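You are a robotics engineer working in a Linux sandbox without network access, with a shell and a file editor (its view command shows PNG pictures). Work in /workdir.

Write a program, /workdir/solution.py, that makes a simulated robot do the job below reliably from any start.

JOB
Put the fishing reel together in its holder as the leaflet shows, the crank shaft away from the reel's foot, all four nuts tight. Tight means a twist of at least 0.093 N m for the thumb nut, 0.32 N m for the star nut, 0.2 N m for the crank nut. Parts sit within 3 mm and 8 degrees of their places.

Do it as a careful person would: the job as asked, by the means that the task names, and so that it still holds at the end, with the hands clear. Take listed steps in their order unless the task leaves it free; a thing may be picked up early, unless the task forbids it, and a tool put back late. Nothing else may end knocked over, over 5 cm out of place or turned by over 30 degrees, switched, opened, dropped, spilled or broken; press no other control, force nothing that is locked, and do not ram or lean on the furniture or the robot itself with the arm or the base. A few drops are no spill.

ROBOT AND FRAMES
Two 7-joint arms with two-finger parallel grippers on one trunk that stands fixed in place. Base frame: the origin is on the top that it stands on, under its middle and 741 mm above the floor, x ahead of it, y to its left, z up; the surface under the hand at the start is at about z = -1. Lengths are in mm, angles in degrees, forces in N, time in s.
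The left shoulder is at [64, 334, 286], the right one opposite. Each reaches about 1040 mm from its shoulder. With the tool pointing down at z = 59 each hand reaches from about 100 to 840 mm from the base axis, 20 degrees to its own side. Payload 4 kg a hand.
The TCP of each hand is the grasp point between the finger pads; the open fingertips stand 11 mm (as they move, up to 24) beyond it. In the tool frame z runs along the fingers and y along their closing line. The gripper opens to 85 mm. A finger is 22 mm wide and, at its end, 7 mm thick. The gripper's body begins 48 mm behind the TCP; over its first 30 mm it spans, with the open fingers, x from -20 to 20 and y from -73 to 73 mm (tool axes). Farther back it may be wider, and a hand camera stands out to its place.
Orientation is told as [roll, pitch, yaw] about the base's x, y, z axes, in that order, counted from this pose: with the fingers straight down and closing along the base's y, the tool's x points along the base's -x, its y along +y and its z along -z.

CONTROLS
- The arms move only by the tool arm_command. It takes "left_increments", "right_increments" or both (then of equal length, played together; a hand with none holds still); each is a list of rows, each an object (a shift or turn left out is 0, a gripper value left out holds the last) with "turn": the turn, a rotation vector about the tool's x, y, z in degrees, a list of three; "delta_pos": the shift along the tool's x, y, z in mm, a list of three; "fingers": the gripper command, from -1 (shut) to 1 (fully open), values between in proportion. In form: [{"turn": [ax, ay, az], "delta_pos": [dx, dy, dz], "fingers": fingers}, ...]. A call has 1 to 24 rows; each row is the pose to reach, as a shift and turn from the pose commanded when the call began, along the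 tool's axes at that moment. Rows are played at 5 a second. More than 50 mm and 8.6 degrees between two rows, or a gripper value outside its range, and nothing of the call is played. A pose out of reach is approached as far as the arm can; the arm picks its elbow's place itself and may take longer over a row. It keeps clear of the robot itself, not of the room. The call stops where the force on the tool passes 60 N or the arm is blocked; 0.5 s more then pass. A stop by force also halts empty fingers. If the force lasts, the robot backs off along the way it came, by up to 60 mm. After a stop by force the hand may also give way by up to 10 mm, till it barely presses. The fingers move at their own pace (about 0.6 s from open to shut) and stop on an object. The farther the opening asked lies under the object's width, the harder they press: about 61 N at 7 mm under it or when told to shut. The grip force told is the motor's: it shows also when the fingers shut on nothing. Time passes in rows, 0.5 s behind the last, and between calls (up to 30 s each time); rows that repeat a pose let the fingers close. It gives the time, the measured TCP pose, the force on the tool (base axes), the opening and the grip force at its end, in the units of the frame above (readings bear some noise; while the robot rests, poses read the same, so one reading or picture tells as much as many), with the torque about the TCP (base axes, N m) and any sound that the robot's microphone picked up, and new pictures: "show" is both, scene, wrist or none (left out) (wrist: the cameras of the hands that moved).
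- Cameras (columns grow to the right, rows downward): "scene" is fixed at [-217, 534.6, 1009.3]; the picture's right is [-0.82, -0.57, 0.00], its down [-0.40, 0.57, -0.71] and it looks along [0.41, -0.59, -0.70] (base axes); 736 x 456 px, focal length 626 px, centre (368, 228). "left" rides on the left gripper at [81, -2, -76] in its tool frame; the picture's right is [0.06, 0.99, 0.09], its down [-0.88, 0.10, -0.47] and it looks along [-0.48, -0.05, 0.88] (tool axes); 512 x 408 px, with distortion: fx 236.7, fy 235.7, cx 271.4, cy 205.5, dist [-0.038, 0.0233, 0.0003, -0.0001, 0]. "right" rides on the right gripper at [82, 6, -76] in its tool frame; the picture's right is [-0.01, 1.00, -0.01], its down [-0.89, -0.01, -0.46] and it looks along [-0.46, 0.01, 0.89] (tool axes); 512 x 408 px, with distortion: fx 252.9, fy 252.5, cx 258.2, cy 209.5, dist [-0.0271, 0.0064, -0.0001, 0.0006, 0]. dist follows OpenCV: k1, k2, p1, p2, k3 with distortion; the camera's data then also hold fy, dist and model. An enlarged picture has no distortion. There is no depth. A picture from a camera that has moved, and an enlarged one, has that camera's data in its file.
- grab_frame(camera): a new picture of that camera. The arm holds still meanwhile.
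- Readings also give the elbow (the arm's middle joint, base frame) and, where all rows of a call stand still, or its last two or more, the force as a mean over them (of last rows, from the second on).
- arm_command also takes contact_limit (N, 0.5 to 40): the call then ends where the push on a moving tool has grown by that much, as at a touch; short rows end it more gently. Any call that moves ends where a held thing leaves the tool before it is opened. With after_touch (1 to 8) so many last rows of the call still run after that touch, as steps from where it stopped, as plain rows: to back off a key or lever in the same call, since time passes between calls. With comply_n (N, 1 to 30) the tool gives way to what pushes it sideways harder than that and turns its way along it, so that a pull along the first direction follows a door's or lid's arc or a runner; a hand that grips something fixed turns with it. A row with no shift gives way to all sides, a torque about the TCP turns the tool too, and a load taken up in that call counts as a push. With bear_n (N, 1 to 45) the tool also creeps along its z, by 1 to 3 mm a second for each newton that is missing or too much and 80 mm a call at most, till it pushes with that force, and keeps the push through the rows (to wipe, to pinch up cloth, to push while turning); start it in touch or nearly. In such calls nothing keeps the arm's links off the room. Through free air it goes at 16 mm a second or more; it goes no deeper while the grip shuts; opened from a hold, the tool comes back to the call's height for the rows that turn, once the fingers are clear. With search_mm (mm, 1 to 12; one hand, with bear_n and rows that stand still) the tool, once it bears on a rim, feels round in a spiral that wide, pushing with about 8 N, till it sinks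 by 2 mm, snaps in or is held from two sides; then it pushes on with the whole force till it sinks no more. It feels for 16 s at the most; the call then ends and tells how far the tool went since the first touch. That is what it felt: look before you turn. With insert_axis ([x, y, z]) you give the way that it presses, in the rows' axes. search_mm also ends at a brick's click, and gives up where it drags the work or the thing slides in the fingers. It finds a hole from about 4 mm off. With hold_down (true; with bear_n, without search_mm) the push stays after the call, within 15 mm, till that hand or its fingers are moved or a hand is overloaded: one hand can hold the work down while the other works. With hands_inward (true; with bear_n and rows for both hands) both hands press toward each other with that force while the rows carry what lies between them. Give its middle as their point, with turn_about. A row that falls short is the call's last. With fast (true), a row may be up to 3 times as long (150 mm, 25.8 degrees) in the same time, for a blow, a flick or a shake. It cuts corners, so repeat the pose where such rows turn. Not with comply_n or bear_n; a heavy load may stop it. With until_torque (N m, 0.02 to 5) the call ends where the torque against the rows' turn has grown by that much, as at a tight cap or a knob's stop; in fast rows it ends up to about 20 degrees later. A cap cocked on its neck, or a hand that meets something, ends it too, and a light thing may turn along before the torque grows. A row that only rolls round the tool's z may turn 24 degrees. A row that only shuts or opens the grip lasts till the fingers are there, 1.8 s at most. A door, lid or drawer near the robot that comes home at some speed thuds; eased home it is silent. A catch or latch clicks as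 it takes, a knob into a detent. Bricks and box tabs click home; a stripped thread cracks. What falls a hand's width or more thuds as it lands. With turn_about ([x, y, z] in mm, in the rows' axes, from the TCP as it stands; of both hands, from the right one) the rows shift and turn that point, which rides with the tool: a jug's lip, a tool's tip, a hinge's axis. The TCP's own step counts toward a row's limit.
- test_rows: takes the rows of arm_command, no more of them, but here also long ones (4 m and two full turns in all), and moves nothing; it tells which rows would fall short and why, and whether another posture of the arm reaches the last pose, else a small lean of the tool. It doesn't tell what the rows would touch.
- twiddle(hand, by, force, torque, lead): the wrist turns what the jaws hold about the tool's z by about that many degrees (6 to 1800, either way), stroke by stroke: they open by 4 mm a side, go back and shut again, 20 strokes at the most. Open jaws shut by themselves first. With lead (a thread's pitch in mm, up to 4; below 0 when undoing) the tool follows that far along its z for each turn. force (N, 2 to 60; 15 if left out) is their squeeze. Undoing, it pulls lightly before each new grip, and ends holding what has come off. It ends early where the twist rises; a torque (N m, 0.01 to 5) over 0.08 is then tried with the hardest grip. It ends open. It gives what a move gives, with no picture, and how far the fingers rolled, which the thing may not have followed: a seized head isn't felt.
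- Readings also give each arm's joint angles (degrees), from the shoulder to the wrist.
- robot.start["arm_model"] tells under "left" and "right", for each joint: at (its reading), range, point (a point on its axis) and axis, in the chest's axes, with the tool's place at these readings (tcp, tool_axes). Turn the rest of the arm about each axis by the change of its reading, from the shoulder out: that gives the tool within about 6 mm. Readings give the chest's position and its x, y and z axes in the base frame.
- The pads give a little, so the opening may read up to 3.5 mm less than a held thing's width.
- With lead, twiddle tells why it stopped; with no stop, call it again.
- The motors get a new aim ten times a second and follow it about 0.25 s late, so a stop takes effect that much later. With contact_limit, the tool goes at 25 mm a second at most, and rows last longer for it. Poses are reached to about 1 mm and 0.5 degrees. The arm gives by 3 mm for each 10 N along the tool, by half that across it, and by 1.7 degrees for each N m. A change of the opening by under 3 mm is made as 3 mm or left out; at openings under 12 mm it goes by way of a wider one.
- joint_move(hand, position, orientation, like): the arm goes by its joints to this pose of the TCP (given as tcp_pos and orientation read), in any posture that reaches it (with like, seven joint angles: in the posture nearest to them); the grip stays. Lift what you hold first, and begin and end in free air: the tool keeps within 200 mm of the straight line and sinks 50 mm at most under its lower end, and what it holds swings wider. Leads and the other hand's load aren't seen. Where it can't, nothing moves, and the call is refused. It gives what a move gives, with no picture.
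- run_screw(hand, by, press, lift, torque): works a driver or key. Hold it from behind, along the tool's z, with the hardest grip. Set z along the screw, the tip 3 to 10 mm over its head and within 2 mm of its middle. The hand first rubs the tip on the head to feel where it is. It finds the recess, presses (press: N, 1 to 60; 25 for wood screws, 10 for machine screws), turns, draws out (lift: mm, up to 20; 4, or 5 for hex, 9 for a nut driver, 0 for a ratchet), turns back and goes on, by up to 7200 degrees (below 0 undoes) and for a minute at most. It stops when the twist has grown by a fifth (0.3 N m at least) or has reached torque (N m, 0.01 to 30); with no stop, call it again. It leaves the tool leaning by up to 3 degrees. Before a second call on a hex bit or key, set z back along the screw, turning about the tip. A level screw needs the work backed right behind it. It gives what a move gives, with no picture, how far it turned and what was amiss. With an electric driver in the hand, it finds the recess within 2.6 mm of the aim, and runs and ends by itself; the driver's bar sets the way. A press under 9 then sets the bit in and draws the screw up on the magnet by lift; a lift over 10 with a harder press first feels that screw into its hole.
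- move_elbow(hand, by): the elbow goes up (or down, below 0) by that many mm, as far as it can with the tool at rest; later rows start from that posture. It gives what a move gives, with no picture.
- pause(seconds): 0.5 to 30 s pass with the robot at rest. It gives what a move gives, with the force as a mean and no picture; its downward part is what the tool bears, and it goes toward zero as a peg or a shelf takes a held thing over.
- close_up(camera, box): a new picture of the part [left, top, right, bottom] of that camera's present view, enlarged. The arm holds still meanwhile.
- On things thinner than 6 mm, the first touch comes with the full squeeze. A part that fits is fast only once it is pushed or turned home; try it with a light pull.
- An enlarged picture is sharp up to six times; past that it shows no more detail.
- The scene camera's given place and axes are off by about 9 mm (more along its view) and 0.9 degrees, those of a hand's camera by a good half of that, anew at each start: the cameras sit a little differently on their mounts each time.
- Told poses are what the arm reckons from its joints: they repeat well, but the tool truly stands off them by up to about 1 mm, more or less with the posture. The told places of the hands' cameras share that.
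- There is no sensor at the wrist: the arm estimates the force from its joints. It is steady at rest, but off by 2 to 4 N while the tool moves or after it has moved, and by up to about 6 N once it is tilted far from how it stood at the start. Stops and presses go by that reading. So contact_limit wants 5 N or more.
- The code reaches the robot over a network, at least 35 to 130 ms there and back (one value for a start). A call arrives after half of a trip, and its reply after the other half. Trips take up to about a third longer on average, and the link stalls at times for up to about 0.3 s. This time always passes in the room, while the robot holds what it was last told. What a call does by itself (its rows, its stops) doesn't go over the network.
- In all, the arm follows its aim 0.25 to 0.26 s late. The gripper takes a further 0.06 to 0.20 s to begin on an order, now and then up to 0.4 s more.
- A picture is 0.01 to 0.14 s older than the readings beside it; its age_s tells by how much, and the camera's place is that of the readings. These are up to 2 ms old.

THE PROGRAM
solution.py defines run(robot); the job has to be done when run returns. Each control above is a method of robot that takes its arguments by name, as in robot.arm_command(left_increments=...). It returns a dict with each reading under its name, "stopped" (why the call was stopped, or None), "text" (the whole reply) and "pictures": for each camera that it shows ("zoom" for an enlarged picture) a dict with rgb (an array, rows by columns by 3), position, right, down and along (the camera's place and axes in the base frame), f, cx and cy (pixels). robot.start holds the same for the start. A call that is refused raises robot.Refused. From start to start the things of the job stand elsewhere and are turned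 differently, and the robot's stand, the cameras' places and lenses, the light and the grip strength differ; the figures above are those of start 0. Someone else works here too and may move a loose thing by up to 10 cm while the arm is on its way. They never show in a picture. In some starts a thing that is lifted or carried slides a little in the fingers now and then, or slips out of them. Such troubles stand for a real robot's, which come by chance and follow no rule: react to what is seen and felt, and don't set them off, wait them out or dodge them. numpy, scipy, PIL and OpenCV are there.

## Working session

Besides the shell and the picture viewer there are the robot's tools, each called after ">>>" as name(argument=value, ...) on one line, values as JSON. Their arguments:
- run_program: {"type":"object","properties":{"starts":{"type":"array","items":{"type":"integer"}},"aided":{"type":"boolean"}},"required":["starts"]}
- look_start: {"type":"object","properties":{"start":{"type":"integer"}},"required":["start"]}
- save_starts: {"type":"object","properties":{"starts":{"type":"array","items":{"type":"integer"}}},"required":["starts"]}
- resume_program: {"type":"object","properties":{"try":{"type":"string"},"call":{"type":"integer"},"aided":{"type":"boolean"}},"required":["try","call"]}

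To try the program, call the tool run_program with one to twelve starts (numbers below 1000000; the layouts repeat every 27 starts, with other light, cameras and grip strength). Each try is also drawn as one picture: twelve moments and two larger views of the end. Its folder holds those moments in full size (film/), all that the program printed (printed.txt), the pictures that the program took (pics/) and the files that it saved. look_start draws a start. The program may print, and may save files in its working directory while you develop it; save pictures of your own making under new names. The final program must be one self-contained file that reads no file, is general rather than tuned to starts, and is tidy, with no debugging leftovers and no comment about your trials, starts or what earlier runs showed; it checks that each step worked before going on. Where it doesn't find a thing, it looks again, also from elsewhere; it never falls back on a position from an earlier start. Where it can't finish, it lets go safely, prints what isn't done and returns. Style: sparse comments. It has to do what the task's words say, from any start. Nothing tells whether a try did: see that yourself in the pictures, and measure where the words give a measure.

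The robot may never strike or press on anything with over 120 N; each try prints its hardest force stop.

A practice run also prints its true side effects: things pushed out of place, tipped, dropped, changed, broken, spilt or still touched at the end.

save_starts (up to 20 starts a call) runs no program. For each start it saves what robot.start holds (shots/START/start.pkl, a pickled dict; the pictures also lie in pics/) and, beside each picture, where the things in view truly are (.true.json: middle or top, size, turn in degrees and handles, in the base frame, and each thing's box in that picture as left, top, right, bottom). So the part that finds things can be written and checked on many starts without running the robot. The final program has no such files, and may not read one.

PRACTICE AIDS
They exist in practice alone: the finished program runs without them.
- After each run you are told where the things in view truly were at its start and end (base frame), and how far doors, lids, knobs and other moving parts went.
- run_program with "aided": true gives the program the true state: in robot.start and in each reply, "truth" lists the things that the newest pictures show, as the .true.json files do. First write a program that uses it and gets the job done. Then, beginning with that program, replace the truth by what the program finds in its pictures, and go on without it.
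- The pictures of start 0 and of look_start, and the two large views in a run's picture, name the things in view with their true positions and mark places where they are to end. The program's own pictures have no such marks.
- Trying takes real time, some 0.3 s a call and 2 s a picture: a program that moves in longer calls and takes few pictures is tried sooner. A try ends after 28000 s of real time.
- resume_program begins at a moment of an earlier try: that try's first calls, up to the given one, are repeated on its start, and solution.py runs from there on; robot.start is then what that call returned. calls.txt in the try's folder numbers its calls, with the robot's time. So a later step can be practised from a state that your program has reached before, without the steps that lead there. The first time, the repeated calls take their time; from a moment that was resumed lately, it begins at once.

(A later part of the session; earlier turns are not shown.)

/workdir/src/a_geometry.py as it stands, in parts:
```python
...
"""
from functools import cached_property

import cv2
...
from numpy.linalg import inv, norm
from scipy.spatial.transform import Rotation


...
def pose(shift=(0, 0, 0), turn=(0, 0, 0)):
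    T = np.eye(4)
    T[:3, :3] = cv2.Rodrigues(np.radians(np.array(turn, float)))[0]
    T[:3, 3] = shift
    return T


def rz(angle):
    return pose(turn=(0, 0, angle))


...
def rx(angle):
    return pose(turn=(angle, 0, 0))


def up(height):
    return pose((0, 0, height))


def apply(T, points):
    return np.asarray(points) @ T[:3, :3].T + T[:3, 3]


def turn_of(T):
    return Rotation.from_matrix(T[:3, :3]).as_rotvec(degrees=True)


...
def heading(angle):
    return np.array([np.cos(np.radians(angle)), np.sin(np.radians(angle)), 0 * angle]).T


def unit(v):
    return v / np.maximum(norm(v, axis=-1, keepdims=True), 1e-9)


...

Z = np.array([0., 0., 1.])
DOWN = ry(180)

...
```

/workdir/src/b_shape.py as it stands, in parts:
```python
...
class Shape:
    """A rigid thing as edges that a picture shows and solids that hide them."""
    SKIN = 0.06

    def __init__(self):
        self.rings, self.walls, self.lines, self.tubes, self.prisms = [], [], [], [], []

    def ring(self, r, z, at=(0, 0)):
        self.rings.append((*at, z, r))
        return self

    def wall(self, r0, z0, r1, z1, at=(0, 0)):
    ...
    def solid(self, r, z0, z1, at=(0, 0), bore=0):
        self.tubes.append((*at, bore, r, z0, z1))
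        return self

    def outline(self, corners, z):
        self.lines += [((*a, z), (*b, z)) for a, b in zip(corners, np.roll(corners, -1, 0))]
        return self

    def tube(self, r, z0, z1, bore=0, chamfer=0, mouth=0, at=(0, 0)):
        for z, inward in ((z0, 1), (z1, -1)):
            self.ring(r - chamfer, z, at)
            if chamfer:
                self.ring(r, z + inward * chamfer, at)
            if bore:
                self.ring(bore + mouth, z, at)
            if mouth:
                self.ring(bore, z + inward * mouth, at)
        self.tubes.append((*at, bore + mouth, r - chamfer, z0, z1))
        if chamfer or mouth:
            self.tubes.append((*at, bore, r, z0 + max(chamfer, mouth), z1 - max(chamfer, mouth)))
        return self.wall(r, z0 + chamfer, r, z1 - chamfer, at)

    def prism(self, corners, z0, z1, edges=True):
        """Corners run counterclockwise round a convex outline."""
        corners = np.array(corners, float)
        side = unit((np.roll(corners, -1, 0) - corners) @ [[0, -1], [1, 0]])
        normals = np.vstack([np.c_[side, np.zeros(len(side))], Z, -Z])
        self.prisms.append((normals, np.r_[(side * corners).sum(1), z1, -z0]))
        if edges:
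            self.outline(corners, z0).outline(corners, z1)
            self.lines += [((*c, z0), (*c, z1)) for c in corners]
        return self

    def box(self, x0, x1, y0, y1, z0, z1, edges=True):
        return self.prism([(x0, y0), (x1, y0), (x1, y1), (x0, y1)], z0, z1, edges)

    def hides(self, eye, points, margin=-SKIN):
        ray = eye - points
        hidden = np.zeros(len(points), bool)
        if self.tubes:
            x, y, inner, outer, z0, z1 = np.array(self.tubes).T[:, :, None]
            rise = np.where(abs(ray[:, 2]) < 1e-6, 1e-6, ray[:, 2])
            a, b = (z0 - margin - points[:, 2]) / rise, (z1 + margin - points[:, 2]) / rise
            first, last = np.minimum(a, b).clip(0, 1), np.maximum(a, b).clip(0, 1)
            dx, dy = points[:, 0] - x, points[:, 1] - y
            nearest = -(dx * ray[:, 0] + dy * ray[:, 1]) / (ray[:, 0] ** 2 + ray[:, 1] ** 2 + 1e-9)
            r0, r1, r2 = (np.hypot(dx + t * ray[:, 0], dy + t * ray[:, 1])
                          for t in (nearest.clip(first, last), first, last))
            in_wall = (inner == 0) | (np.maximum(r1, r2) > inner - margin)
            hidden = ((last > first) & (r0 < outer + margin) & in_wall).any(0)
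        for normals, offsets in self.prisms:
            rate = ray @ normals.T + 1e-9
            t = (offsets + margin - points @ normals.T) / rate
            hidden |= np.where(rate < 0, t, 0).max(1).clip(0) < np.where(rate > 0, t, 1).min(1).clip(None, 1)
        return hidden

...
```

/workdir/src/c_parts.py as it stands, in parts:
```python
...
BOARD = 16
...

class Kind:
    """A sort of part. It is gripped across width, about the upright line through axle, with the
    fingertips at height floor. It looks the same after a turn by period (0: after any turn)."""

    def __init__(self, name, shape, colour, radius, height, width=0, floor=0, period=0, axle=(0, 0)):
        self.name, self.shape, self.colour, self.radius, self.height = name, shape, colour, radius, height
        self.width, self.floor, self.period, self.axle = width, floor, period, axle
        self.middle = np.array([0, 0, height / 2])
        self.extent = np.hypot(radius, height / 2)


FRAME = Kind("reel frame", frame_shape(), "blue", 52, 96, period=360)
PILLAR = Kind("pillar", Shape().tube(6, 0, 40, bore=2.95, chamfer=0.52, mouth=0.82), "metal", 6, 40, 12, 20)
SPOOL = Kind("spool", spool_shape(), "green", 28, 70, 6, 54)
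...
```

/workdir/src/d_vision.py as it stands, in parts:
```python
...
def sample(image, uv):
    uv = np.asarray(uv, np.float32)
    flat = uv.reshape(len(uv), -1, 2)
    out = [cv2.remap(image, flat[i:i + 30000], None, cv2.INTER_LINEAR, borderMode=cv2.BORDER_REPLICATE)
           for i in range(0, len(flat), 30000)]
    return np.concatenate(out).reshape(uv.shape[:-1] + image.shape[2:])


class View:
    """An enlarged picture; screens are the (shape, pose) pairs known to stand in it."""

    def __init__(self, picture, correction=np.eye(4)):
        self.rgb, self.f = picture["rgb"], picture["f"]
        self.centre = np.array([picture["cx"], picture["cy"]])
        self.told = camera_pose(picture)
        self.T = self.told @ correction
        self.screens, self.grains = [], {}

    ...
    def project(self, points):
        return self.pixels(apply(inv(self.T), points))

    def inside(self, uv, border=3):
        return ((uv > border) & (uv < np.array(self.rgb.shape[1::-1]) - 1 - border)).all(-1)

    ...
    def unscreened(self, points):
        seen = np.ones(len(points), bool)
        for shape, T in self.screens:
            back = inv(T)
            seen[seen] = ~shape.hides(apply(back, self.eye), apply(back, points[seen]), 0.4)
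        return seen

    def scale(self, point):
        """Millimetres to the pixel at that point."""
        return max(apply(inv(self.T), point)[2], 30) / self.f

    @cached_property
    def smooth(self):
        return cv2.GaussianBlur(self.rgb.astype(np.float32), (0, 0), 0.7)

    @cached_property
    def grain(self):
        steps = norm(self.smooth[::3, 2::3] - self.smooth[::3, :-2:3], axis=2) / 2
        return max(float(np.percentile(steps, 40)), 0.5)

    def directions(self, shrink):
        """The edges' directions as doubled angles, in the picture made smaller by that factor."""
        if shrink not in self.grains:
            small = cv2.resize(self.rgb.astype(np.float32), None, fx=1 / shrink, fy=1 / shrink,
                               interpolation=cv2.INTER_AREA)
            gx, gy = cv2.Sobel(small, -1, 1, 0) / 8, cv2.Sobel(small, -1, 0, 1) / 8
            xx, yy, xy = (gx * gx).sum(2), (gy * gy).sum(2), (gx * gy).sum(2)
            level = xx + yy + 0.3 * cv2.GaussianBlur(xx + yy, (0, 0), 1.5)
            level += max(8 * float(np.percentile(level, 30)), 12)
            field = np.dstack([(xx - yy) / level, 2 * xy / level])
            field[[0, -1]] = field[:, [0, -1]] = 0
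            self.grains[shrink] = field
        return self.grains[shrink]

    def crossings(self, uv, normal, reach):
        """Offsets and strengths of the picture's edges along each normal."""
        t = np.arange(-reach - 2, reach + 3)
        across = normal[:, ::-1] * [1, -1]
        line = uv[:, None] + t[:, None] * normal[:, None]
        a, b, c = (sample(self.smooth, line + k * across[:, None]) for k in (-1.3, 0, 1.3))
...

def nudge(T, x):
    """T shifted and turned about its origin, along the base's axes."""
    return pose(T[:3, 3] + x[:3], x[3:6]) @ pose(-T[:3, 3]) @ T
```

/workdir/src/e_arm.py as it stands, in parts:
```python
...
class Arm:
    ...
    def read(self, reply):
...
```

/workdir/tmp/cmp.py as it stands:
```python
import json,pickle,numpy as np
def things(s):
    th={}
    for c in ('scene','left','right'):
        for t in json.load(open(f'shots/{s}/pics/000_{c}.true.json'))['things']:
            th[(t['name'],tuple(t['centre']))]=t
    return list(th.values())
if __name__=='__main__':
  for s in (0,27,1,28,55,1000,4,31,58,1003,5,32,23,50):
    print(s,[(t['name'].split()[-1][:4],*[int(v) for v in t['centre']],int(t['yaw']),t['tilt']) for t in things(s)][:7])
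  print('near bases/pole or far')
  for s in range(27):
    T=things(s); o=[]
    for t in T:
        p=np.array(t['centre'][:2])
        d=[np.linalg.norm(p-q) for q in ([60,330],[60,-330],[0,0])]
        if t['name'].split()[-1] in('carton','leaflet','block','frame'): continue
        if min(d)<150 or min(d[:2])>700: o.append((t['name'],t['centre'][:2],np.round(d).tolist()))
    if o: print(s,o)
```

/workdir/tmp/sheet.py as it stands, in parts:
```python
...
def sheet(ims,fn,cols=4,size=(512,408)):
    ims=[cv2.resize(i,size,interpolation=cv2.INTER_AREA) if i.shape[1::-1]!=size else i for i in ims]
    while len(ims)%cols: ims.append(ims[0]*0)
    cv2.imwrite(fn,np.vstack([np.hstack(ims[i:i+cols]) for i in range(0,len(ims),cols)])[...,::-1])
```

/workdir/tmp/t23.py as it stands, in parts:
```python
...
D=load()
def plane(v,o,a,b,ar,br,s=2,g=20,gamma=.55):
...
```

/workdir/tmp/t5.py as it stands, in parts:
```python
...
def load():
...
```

View /workdir/tmp/s.png

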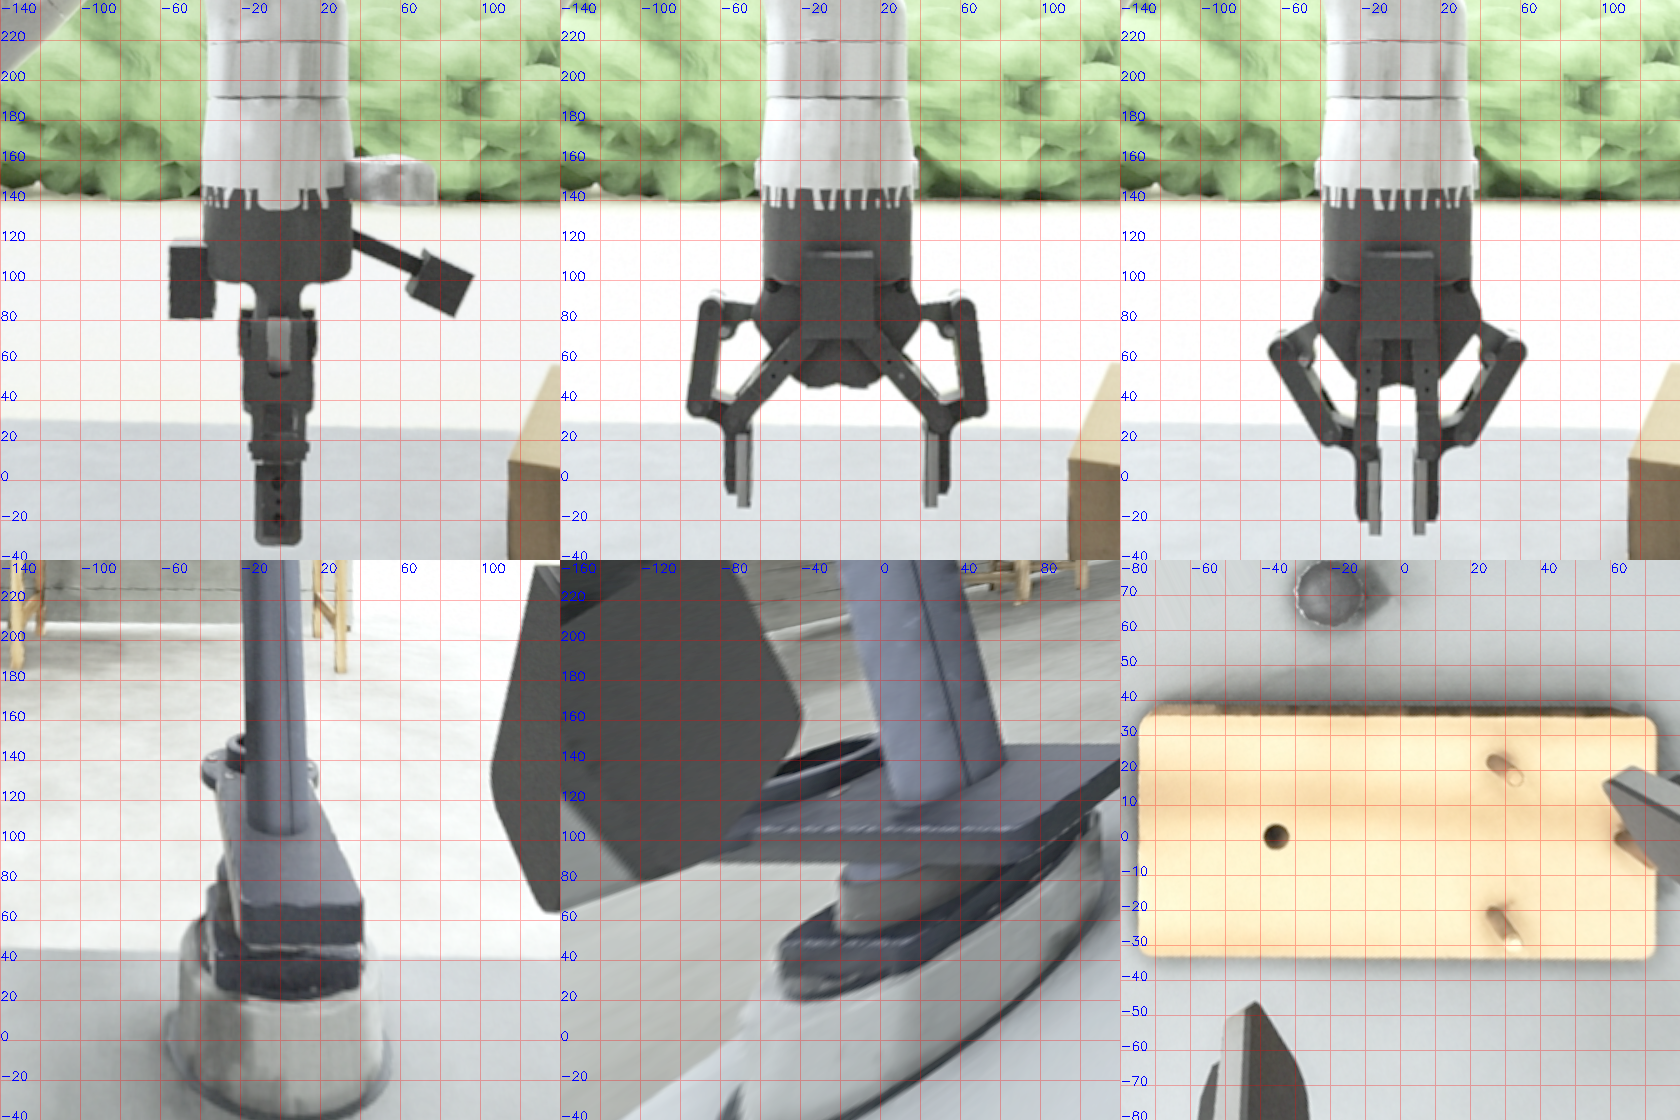

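```bash
cd /workdir
cat > tmp/t24.py <<'E'
from t23 import *
from cmp import things
ims=[]
for k in ((44,'left'),(17,'right'),(9,'left')):
    V=D['reel frame'][k]; o=pickle.load(open(f'tmp/geo{k[0]}.pkl','rb')); fr=[t for t in o['truth'] if t['name']=='reel frame'][0]
    T=pose(fr['centre'])@rz(fr['yaw'])@pose([0,-5,-48])
    ims.append(plane(V[4 if k[0]!=17 else 1],T[:3,3],T[:3,0],T[:3,1],(-100,100),(-100,100),2.8,10))
for s in (11,25,15):
    st=pickle.load(open(f'shots/{s}/start.pkl','rb')); t=[t for t in things(s) if t['name']=='leaflet'][0]; print(t)
    T=pose(t['centre'])@rz(t['yaw'])@rx(54)
    ims.append(plane(View(st['pictures']['scene']),T[:3,3],T[:3,0],T[:3,1],(-280,280),(-280,280),1,40,1))
sheet(ims,'tmp/s.png',3,(560,560))
print([(s,t) for s in (16,21,1) for t in things(s) if t['name'] in('line spool','spool block')])
E
python3 tmp/t24.py
```

```text
{'name': 'leaflet', 'centre': [678.0, 43.0, 132.0], 'size': [420.0, 193.0, 265.0], 'yaw': -40.0, 'tilt': 0, 'foot_top_z': [-1.0, 265.0], 'box': [355, 101, 516, 350]}
{'name': 'leaflet', 'centre': [520.0, 157.0, 127.0], 'size': [420.0, 193.0, 265.0], 'yaw': -50.0, 'tilt': 0, 'foot_top_z': [-5.0, 260.0], 'box': [406, 165, 530, 391]}
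{'name': 'leaflet', 'centre': [613.0, -333.0, 130.0], 'size': [420.0, 193.0, 265.0], 'yaw': -94.0, 'tilt': 0, 'foot_top_z': [-2.0, 263.0], 'box': [275, 184, 538, 420]}
[(16, {'name': 'line spool', 'centre': [366.0, -48.0, 30.0], 'size': [56.0, 56.0, 70.0], 'yaw': -89.0, 'tilt': 0, 'foot_top_z': [-5.0, 65.0], 'box': [509, 120, 532, 158]}), (16, {'name': 'spool block', 'centre': [367.0, -83.0, 4.0], 'size': [150.0, 70.0, 26.0], 'yaw': -89.0, 'tilt': 0, 'foot_top_z': [-9.0, 17.0], 'box': [450, 113, 532, 160]}), (21, {'name': 'line spool', 'centre': [363.0, 393.0, 35.0], 'size': [56.0, 56.0, 70.0], 'yaw': 148.0, 'tilt': 0, 'foot_top_z': [0.0, 70.0], 'box': [470, 137, 521, 173]}), (21, {'name': 'spool block', 'centre': [510.0, 404.0, 13.0], 'size': [150.0, 70.0, 26.0], 'yaw': -82.0, 'tilt': 0, 'foot_top_z': [0.0, 26.0], 'box': [426, 201, 504, 242]}), (1, {'name': 'line spool', 'centre': [165.0, -122.0, 30.0], 'size': [56.0, 56.0, 70.0], 'yaw': 64.0, 'tilt': 22, 'foot_top_z': [-15.0, 75.0]})]
```

View /workdir/tmp/s.png

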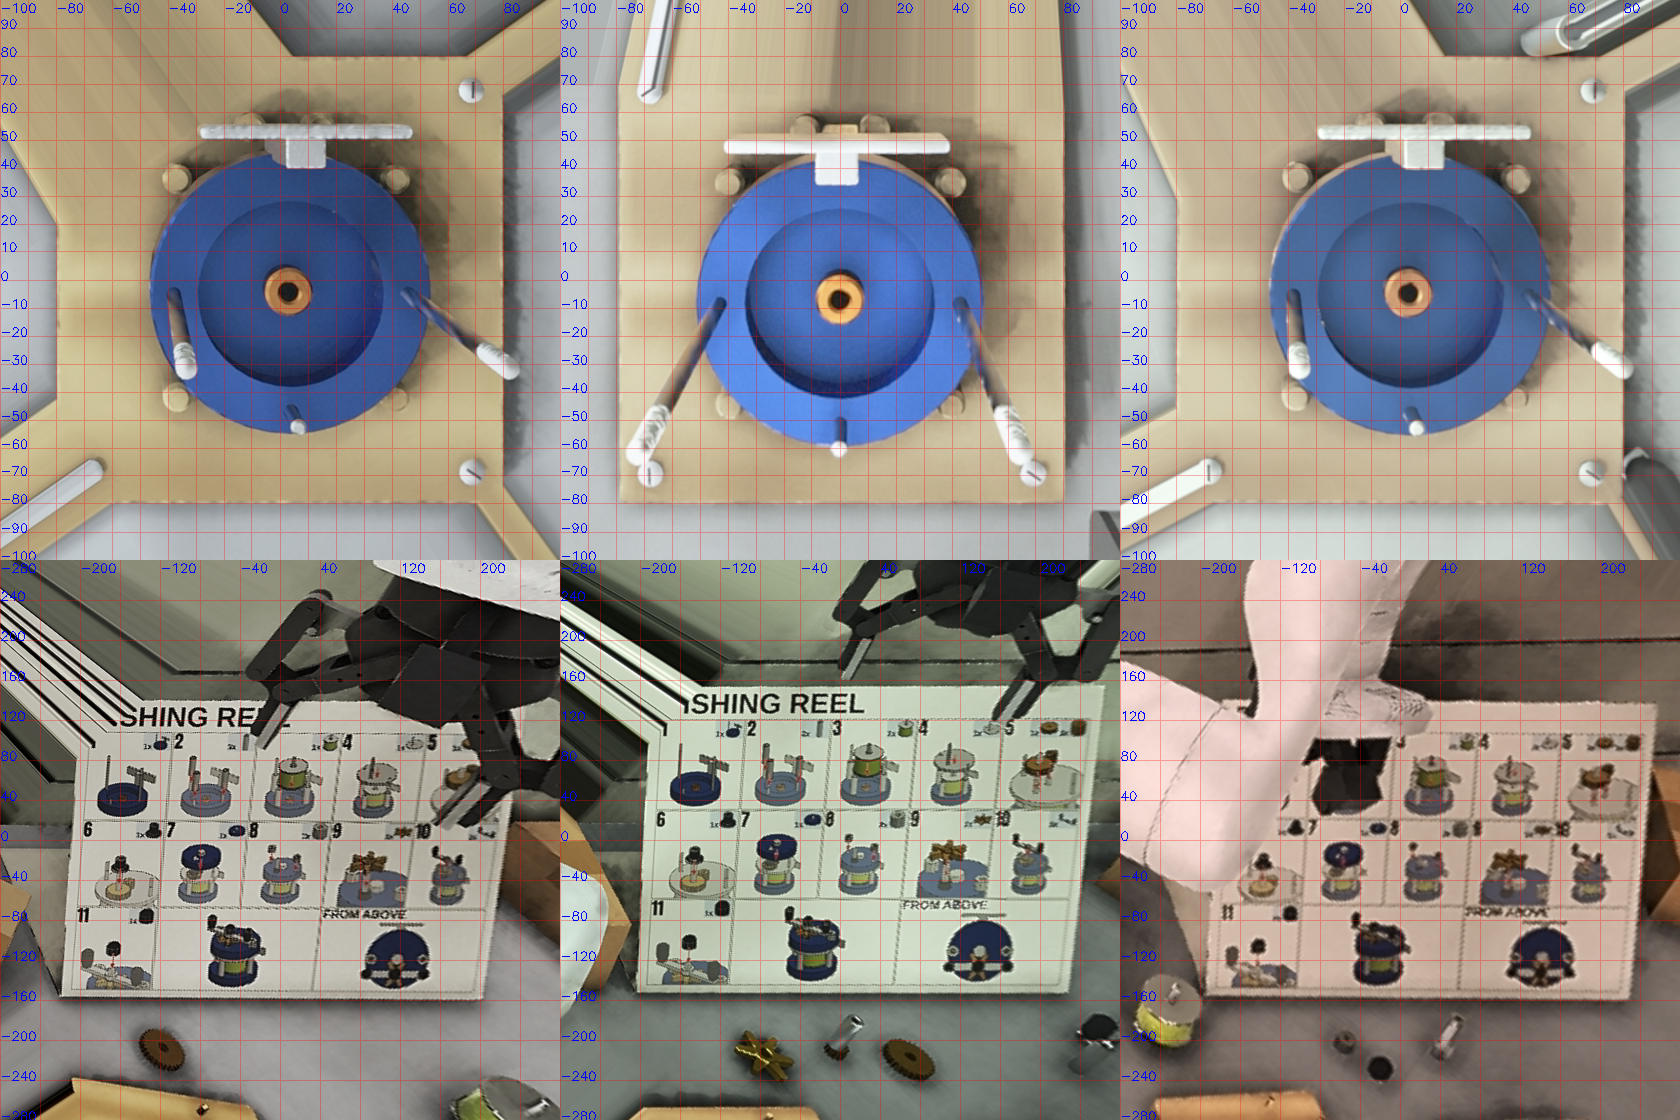

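```bash
cd /workdir && mkdir -p old && cp -r src old/src1 && python3 - <<'E'
import re
p='src/a_geometry.py'; s=open(p).read()
s=s.replace("from functools import cached_property\n","from functools import cached_property, lru_cache\nfrom itertools import product\n")
s=s.replace("from scipy.spatial.transform import Rotation\n","from scipy import ndimage\nfrom scipy.spatial import ConvexHull\nfrom scipy.spatial.transform import Rotation\n")
s=s.replace('''def rz(angle):
    return pose(turn=(0, 0, angle))
''','''def rz(angle):
    return pose(turn=(0, 0, angle))
''')
s=s.replace('''Z = np.array([0., 0., 1.])
''','''def nudge(T, x):
    """T shifted and turned about its origin, along the base's axes."""
    return pose(T[:3, 3] + x[:3], x[3:6]) @ pose(-T[:3, 3]) @ T


def change(A, B):
    """The nudge that takes A to B."""
    return np.r_[B[:3, 3] - A[:3, 3], turn_of(B @ inv(A))]


def slant(T):
    return np.degrees(np.arccos(np.clip(T[2, 2], -1, 1)))


def lattice(reach, step, a=(1, 0, 0), b=(0, 1, 0)):
    ticks = step * np.arange(-round(reach / step), round(reach / step) + 1.)
    return (ticks[:, None, None] * np.array(a) + ticks[:, None] * np.array(b)).reshape(-1, 3)


Z = np.array([0., 0., 1.])
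FLAT = np.array([1., 1., 0.])
''')
open(p,'w').write(s)

p='src/d_vision.py'; s=open(p).read()
s=re.sub(r'def lattice\(.*?\n\n\n','',s,flags=re.S)
s=s[:s.index('\n\ndef nudge')]
s=s.replace('''        seen = np.ones(len(points), bool)
        for shape, T in self.screens:
            back = inv(T)
            seen[seen] = ~shape.hides(apply(back, self.eye), apply(back, points[seen]), 0.4)
        return seen
''','''        return in_sight(self.eye, points, self.screens)
''')
s=s.replace("screens are the (shape, pose) pairs known to stand in it","screens are the bodies known to stand in it")
open(p,'w').write(s)

p='src/b_shape.py'; s=open(p).read()
s=s.replace("self.rings, self.walls, self.lines, self.tubes, self.prisms = [], [], [], [], []","self.rings, self.walls, self.lines, self.tubes, self.blocks, self.corners = [], [], [], [], [], []")
s=s.replace('''        self.tubes.append((*at, bore, r, z0, z1))
        return self

    def outline''','''        self.tubes.append((*at, bore, r, z0, z1))
        self.corners += [[*at, z] + r * heading(np.arange(0, 360, 90 if r < 5 else 30)) for z in (z0, z1)]
        return self

    def convex(self, corners):
        faces = np.unique(ConvexHull(corners).equations.round(6), axis=0)
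        self.blocks.append((faces[:, :3], -faces[:, 3]))
        self.corners.append(corners)
        return self

    def outline''')
s=s.replace('''        self.tubes.append((*at, bore + mouth, r - chamfer, z0, z1))
''','''        self.solid(r - chamfer, z0, z1, at, bore + mouth)
''')
a=s.index('        """Corners run counterclockwise'); b=s.index('        if edges:')
s=s[:a]+s[b:]
s=s.replace('''for c in corners]
        return self
''','''for c in corners]
        return self.convex([(*c, z) for c in corners for z in (z0, z1)])
''')
s=s.replace('self.prisms','self.blocks')
s=s.replace('''    def hides(self''','''    @cached_property
    def skin(self):
        return np.vstack(self.corners)

    @cached_property
    def ball(self):
        centre = (self.skin.min(0) + self.skin.max(0)) / 2
        return centre, 1.04 * norm(self.skin - centre, axis=1).max()

    def distance(self, points):
        gap = np.full(len(points), np.inf)
        if self.tubes:
            x, y, _, outer, z0, z1 = np.array(self.tubes).T[:, :, None]
            beside = np.hypot(points[:, 0] - x, points[:, 1] - y) - outer
            beyond = np.maximum(z0 - points[:, 2], points[:, 2] - z1)
            gap = (np.hypot(beside.clip(0), beyond.clip(0)) + np.maximum(beside, beyond).clip(None, 0)).min(0)
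        for normals, offsets in self.blocks:
            gap = np.minimum(gap, (points @ normals.T - offsets).max(1))
        return gap

    def hides(self''')
s=s.replace("    SKIN = 0.06\n","").replace("margin=-SKIN","margin=-0.06")
s+='''

class Body:
    """A shape at a place."""

    def __init__(self, shape, T):
        self.shape, self.T = shape, T

    @property
    def centre(self):
        return apply(self.T, self.shape.ball[0])

    def local(self, points):
        return (points - self.T[:3, 3]) @ self.T[:3, :3]


def in_sight(eye, points, bodies):
    seen = np.ones(len(points), bool)
    rays = unit(points - eye)
    for body in bodies:
        toward = body.centre - eye
        near = seen & (toward @ toward - (rays @ toward).clip(0) ** 2 < body.shape.ball[1] ** 2)
        if near.any():
            seen[near] = ~body.shape.hides(body.local(eye), body.local(points[near]), 0.4)
    return seen


def gaps(balls, bodies, far=60):
    """The least distance from each body to the balls (rows of x, y, z and radius), up to far."""
    low, high = (balls[:, :3] - balls[:, 3:]).min(0), (balls[:, :3] + balls[:, 3:]).max(0)
    out = np.full(len(bodies), float(far))
    for i, body in enumerate(bodies):
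        centre, reach = body.centre, body.shape.ball[1] + far
        if norm(centre - centre.clip(low, high)) < reach:
            near = balls[norm(balls[:, :3] - centre, axis=1) - balls[:, 3] < reach]
            out[i] = (body.shape.distance(body.local(near[:, :3])) - near[:, 3]).min(initial=far)
    return out
'''
open(p,'w').write(s)

p='src/c_parts.py'; s=open(p).read()
s=s.replace('''class Kind:''','''def holder_shape():
    s = Shape().box(-80, 80, -80, 80, -BOARD, 0)
    for at in (*product((-37.5, 37.5), repeat=2), (-11.5, 55), (11.5, 55)):
        s.solid(4.8, 0, 12, at)
    return s


def block_shape():
    s = Shape().box(-74.5, 74.5, -34.5, 34.5, 0, 14).ring(3.6, 14, (-35, 0))
    for at in ((28, -21.5), (28, 21.5), (65, 0)):
        s.tube(2.3, 14, 26, at=at)
    return s


def leaflet_shape():
    sheet = pose((0, -96, 2)) @ rx(62)
    s = Shape().convex([(x, *p) for x in (-210, 210) for p in ((-96, 0), (-96, 2), (43.5, 264.2), (97, 0))])
    s.lines += [apply(sheet, [(x, 0, 0.1), (x, 297, 0.1)]) for x in (-210, 210)]
    s.lines += [apply(sheet, [(x, 91, 0.1), (x, 260, 0.1)]) for x in (-122, -41, 41, 122)]
    s.lines += [apply(sheet, [(-210, y, 0.1), (210, y, 0.1)]) for y in (0, 91, 175, 260, 297)]
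    return s


class Kind:''')
s=s.replace('''PILLAR = Kind''','''HOLDER = Kind("holder", holder_shape(), "wood", 114, 0, period=90)
BLOCK = Kind("block", block_shape(), "wood", 83, 14, period=360)
LEAFLET = Kind("leaflet", leaflet_shape(), "paper", 230, 265, period=360)
PILLAR = Kind''')
open(p,'w').write(s)
E
cat > tmp/t25.py <<'E'
from dv import *
from cmp import things
def undist(p):
    K=np.array([[p['f'],0,p['cx']],[0,p.get('fy',p['f']),p['cy']],[0,0,1]]); q=dict(p)
    if 'dist' in p: q['rgb']=cv2.undistort(p['rgb'],K,np.array(p['dist']))
    return View(q)
def plane(v,o,a,b,ar,br,s=2,g=20,gamma=.55):
    A=np.arange(*ar,1/s); B=np.arange(*br,1/s)[::-1]
    P=np.array(o)+A[None,:,None]*np.array(a)+B[:,None,None]*np.array(b)
    im=(255*(sample(v.rgb,v.project(P))/255.)**gamma).astype('u1'); ov=im.copy()
    for x in range(ar[0],ar[1],g): cv2.line(ov,(int((x-ar[0])*s),0),(int((x-ar[0])*s),9999),(255,0,0),1)
    for y in range(br[0],br[1],g): cv2.line(ov,(0,int((br[1]-y)*s)),(9999,int((br[1]-y)*s)),(255,0,0),1)
    im=cv2.addWeighted(im,.8,ov,.2,0)
    for x in range(ar[0],ar[1],2*g): cv2.putText(im,str(x),(int((x-ar[0])*s),12),0,.42,(0,0,255),1)
    for y in range(br[0],br[1],g): cv2.putText(im,str(y),(0,int((br[1]-y)*s)),0,.42,(0,0,255),1)
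    return im
if __name__=='__main__':
  ims=[]
  print([t['centre'] for t in things(21) if 'pillar' in t['name']])
  for s in range(27):
    st=pickle.load(open(f'shots/{s}/start.pkl','rb')); t=[t for t in things(s) if t['name']=='leaflet']
    if not t: continue
    T=pose(t[0]['centre'])@rz(t[0]['yaw'])@up(-132.5)
    for c in ('left','right'):
        v=undist(st['pictures'][c]); k=v.inside(v.project(apply(T,np.vstack(LEAFLET.shape.lines)))).mean()
        S=T@pose((0,-96,2))@rx(62)
        ims.append((k,plane(v,S[:3,3],S[:3,0],S[:3,1],(-240,240),(-40,320),1.5,20,1)))
  ims.sort(key=lambda a:-a[0]); print([round(a[0],2) for a in ims])
  sheet([a[1] for a in ims[:4]],'tmp/s.png',2,(720,540))
E
python3 tmp/t25.py
```

```text
[[543.0, 92.0, 20.0], [498.0, 106.0, 20.0], [485.0, 422.0, 34.0]]
[np.float64(1.0), np.float64(1.0), np.float64(0.91), np.float64(0.82), np.float64(0.82), np.float64(0.77), np.float64(0.77), np.float64(0.73), np.float64(0.73), np.float64(0.73), np.float64(0.64), np.float64(0.64), np.float64(0.55), np.float64(0.55), np.float64(0.5), np.float64(0.45), np.float64(0.41), np.float64(0.41), np.float64(0.36), np.float64(0.36), np.float64(0.36), np.float64(0.32), np.float64(0.32), np.float64(0.32), np.float64(0.27), np.float64(0.27), np.float64(0.23), np.float64(0.18), np.float64(0.18), np.float64(0.14), np.float64(0.14), np.float64(0.0)]
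```

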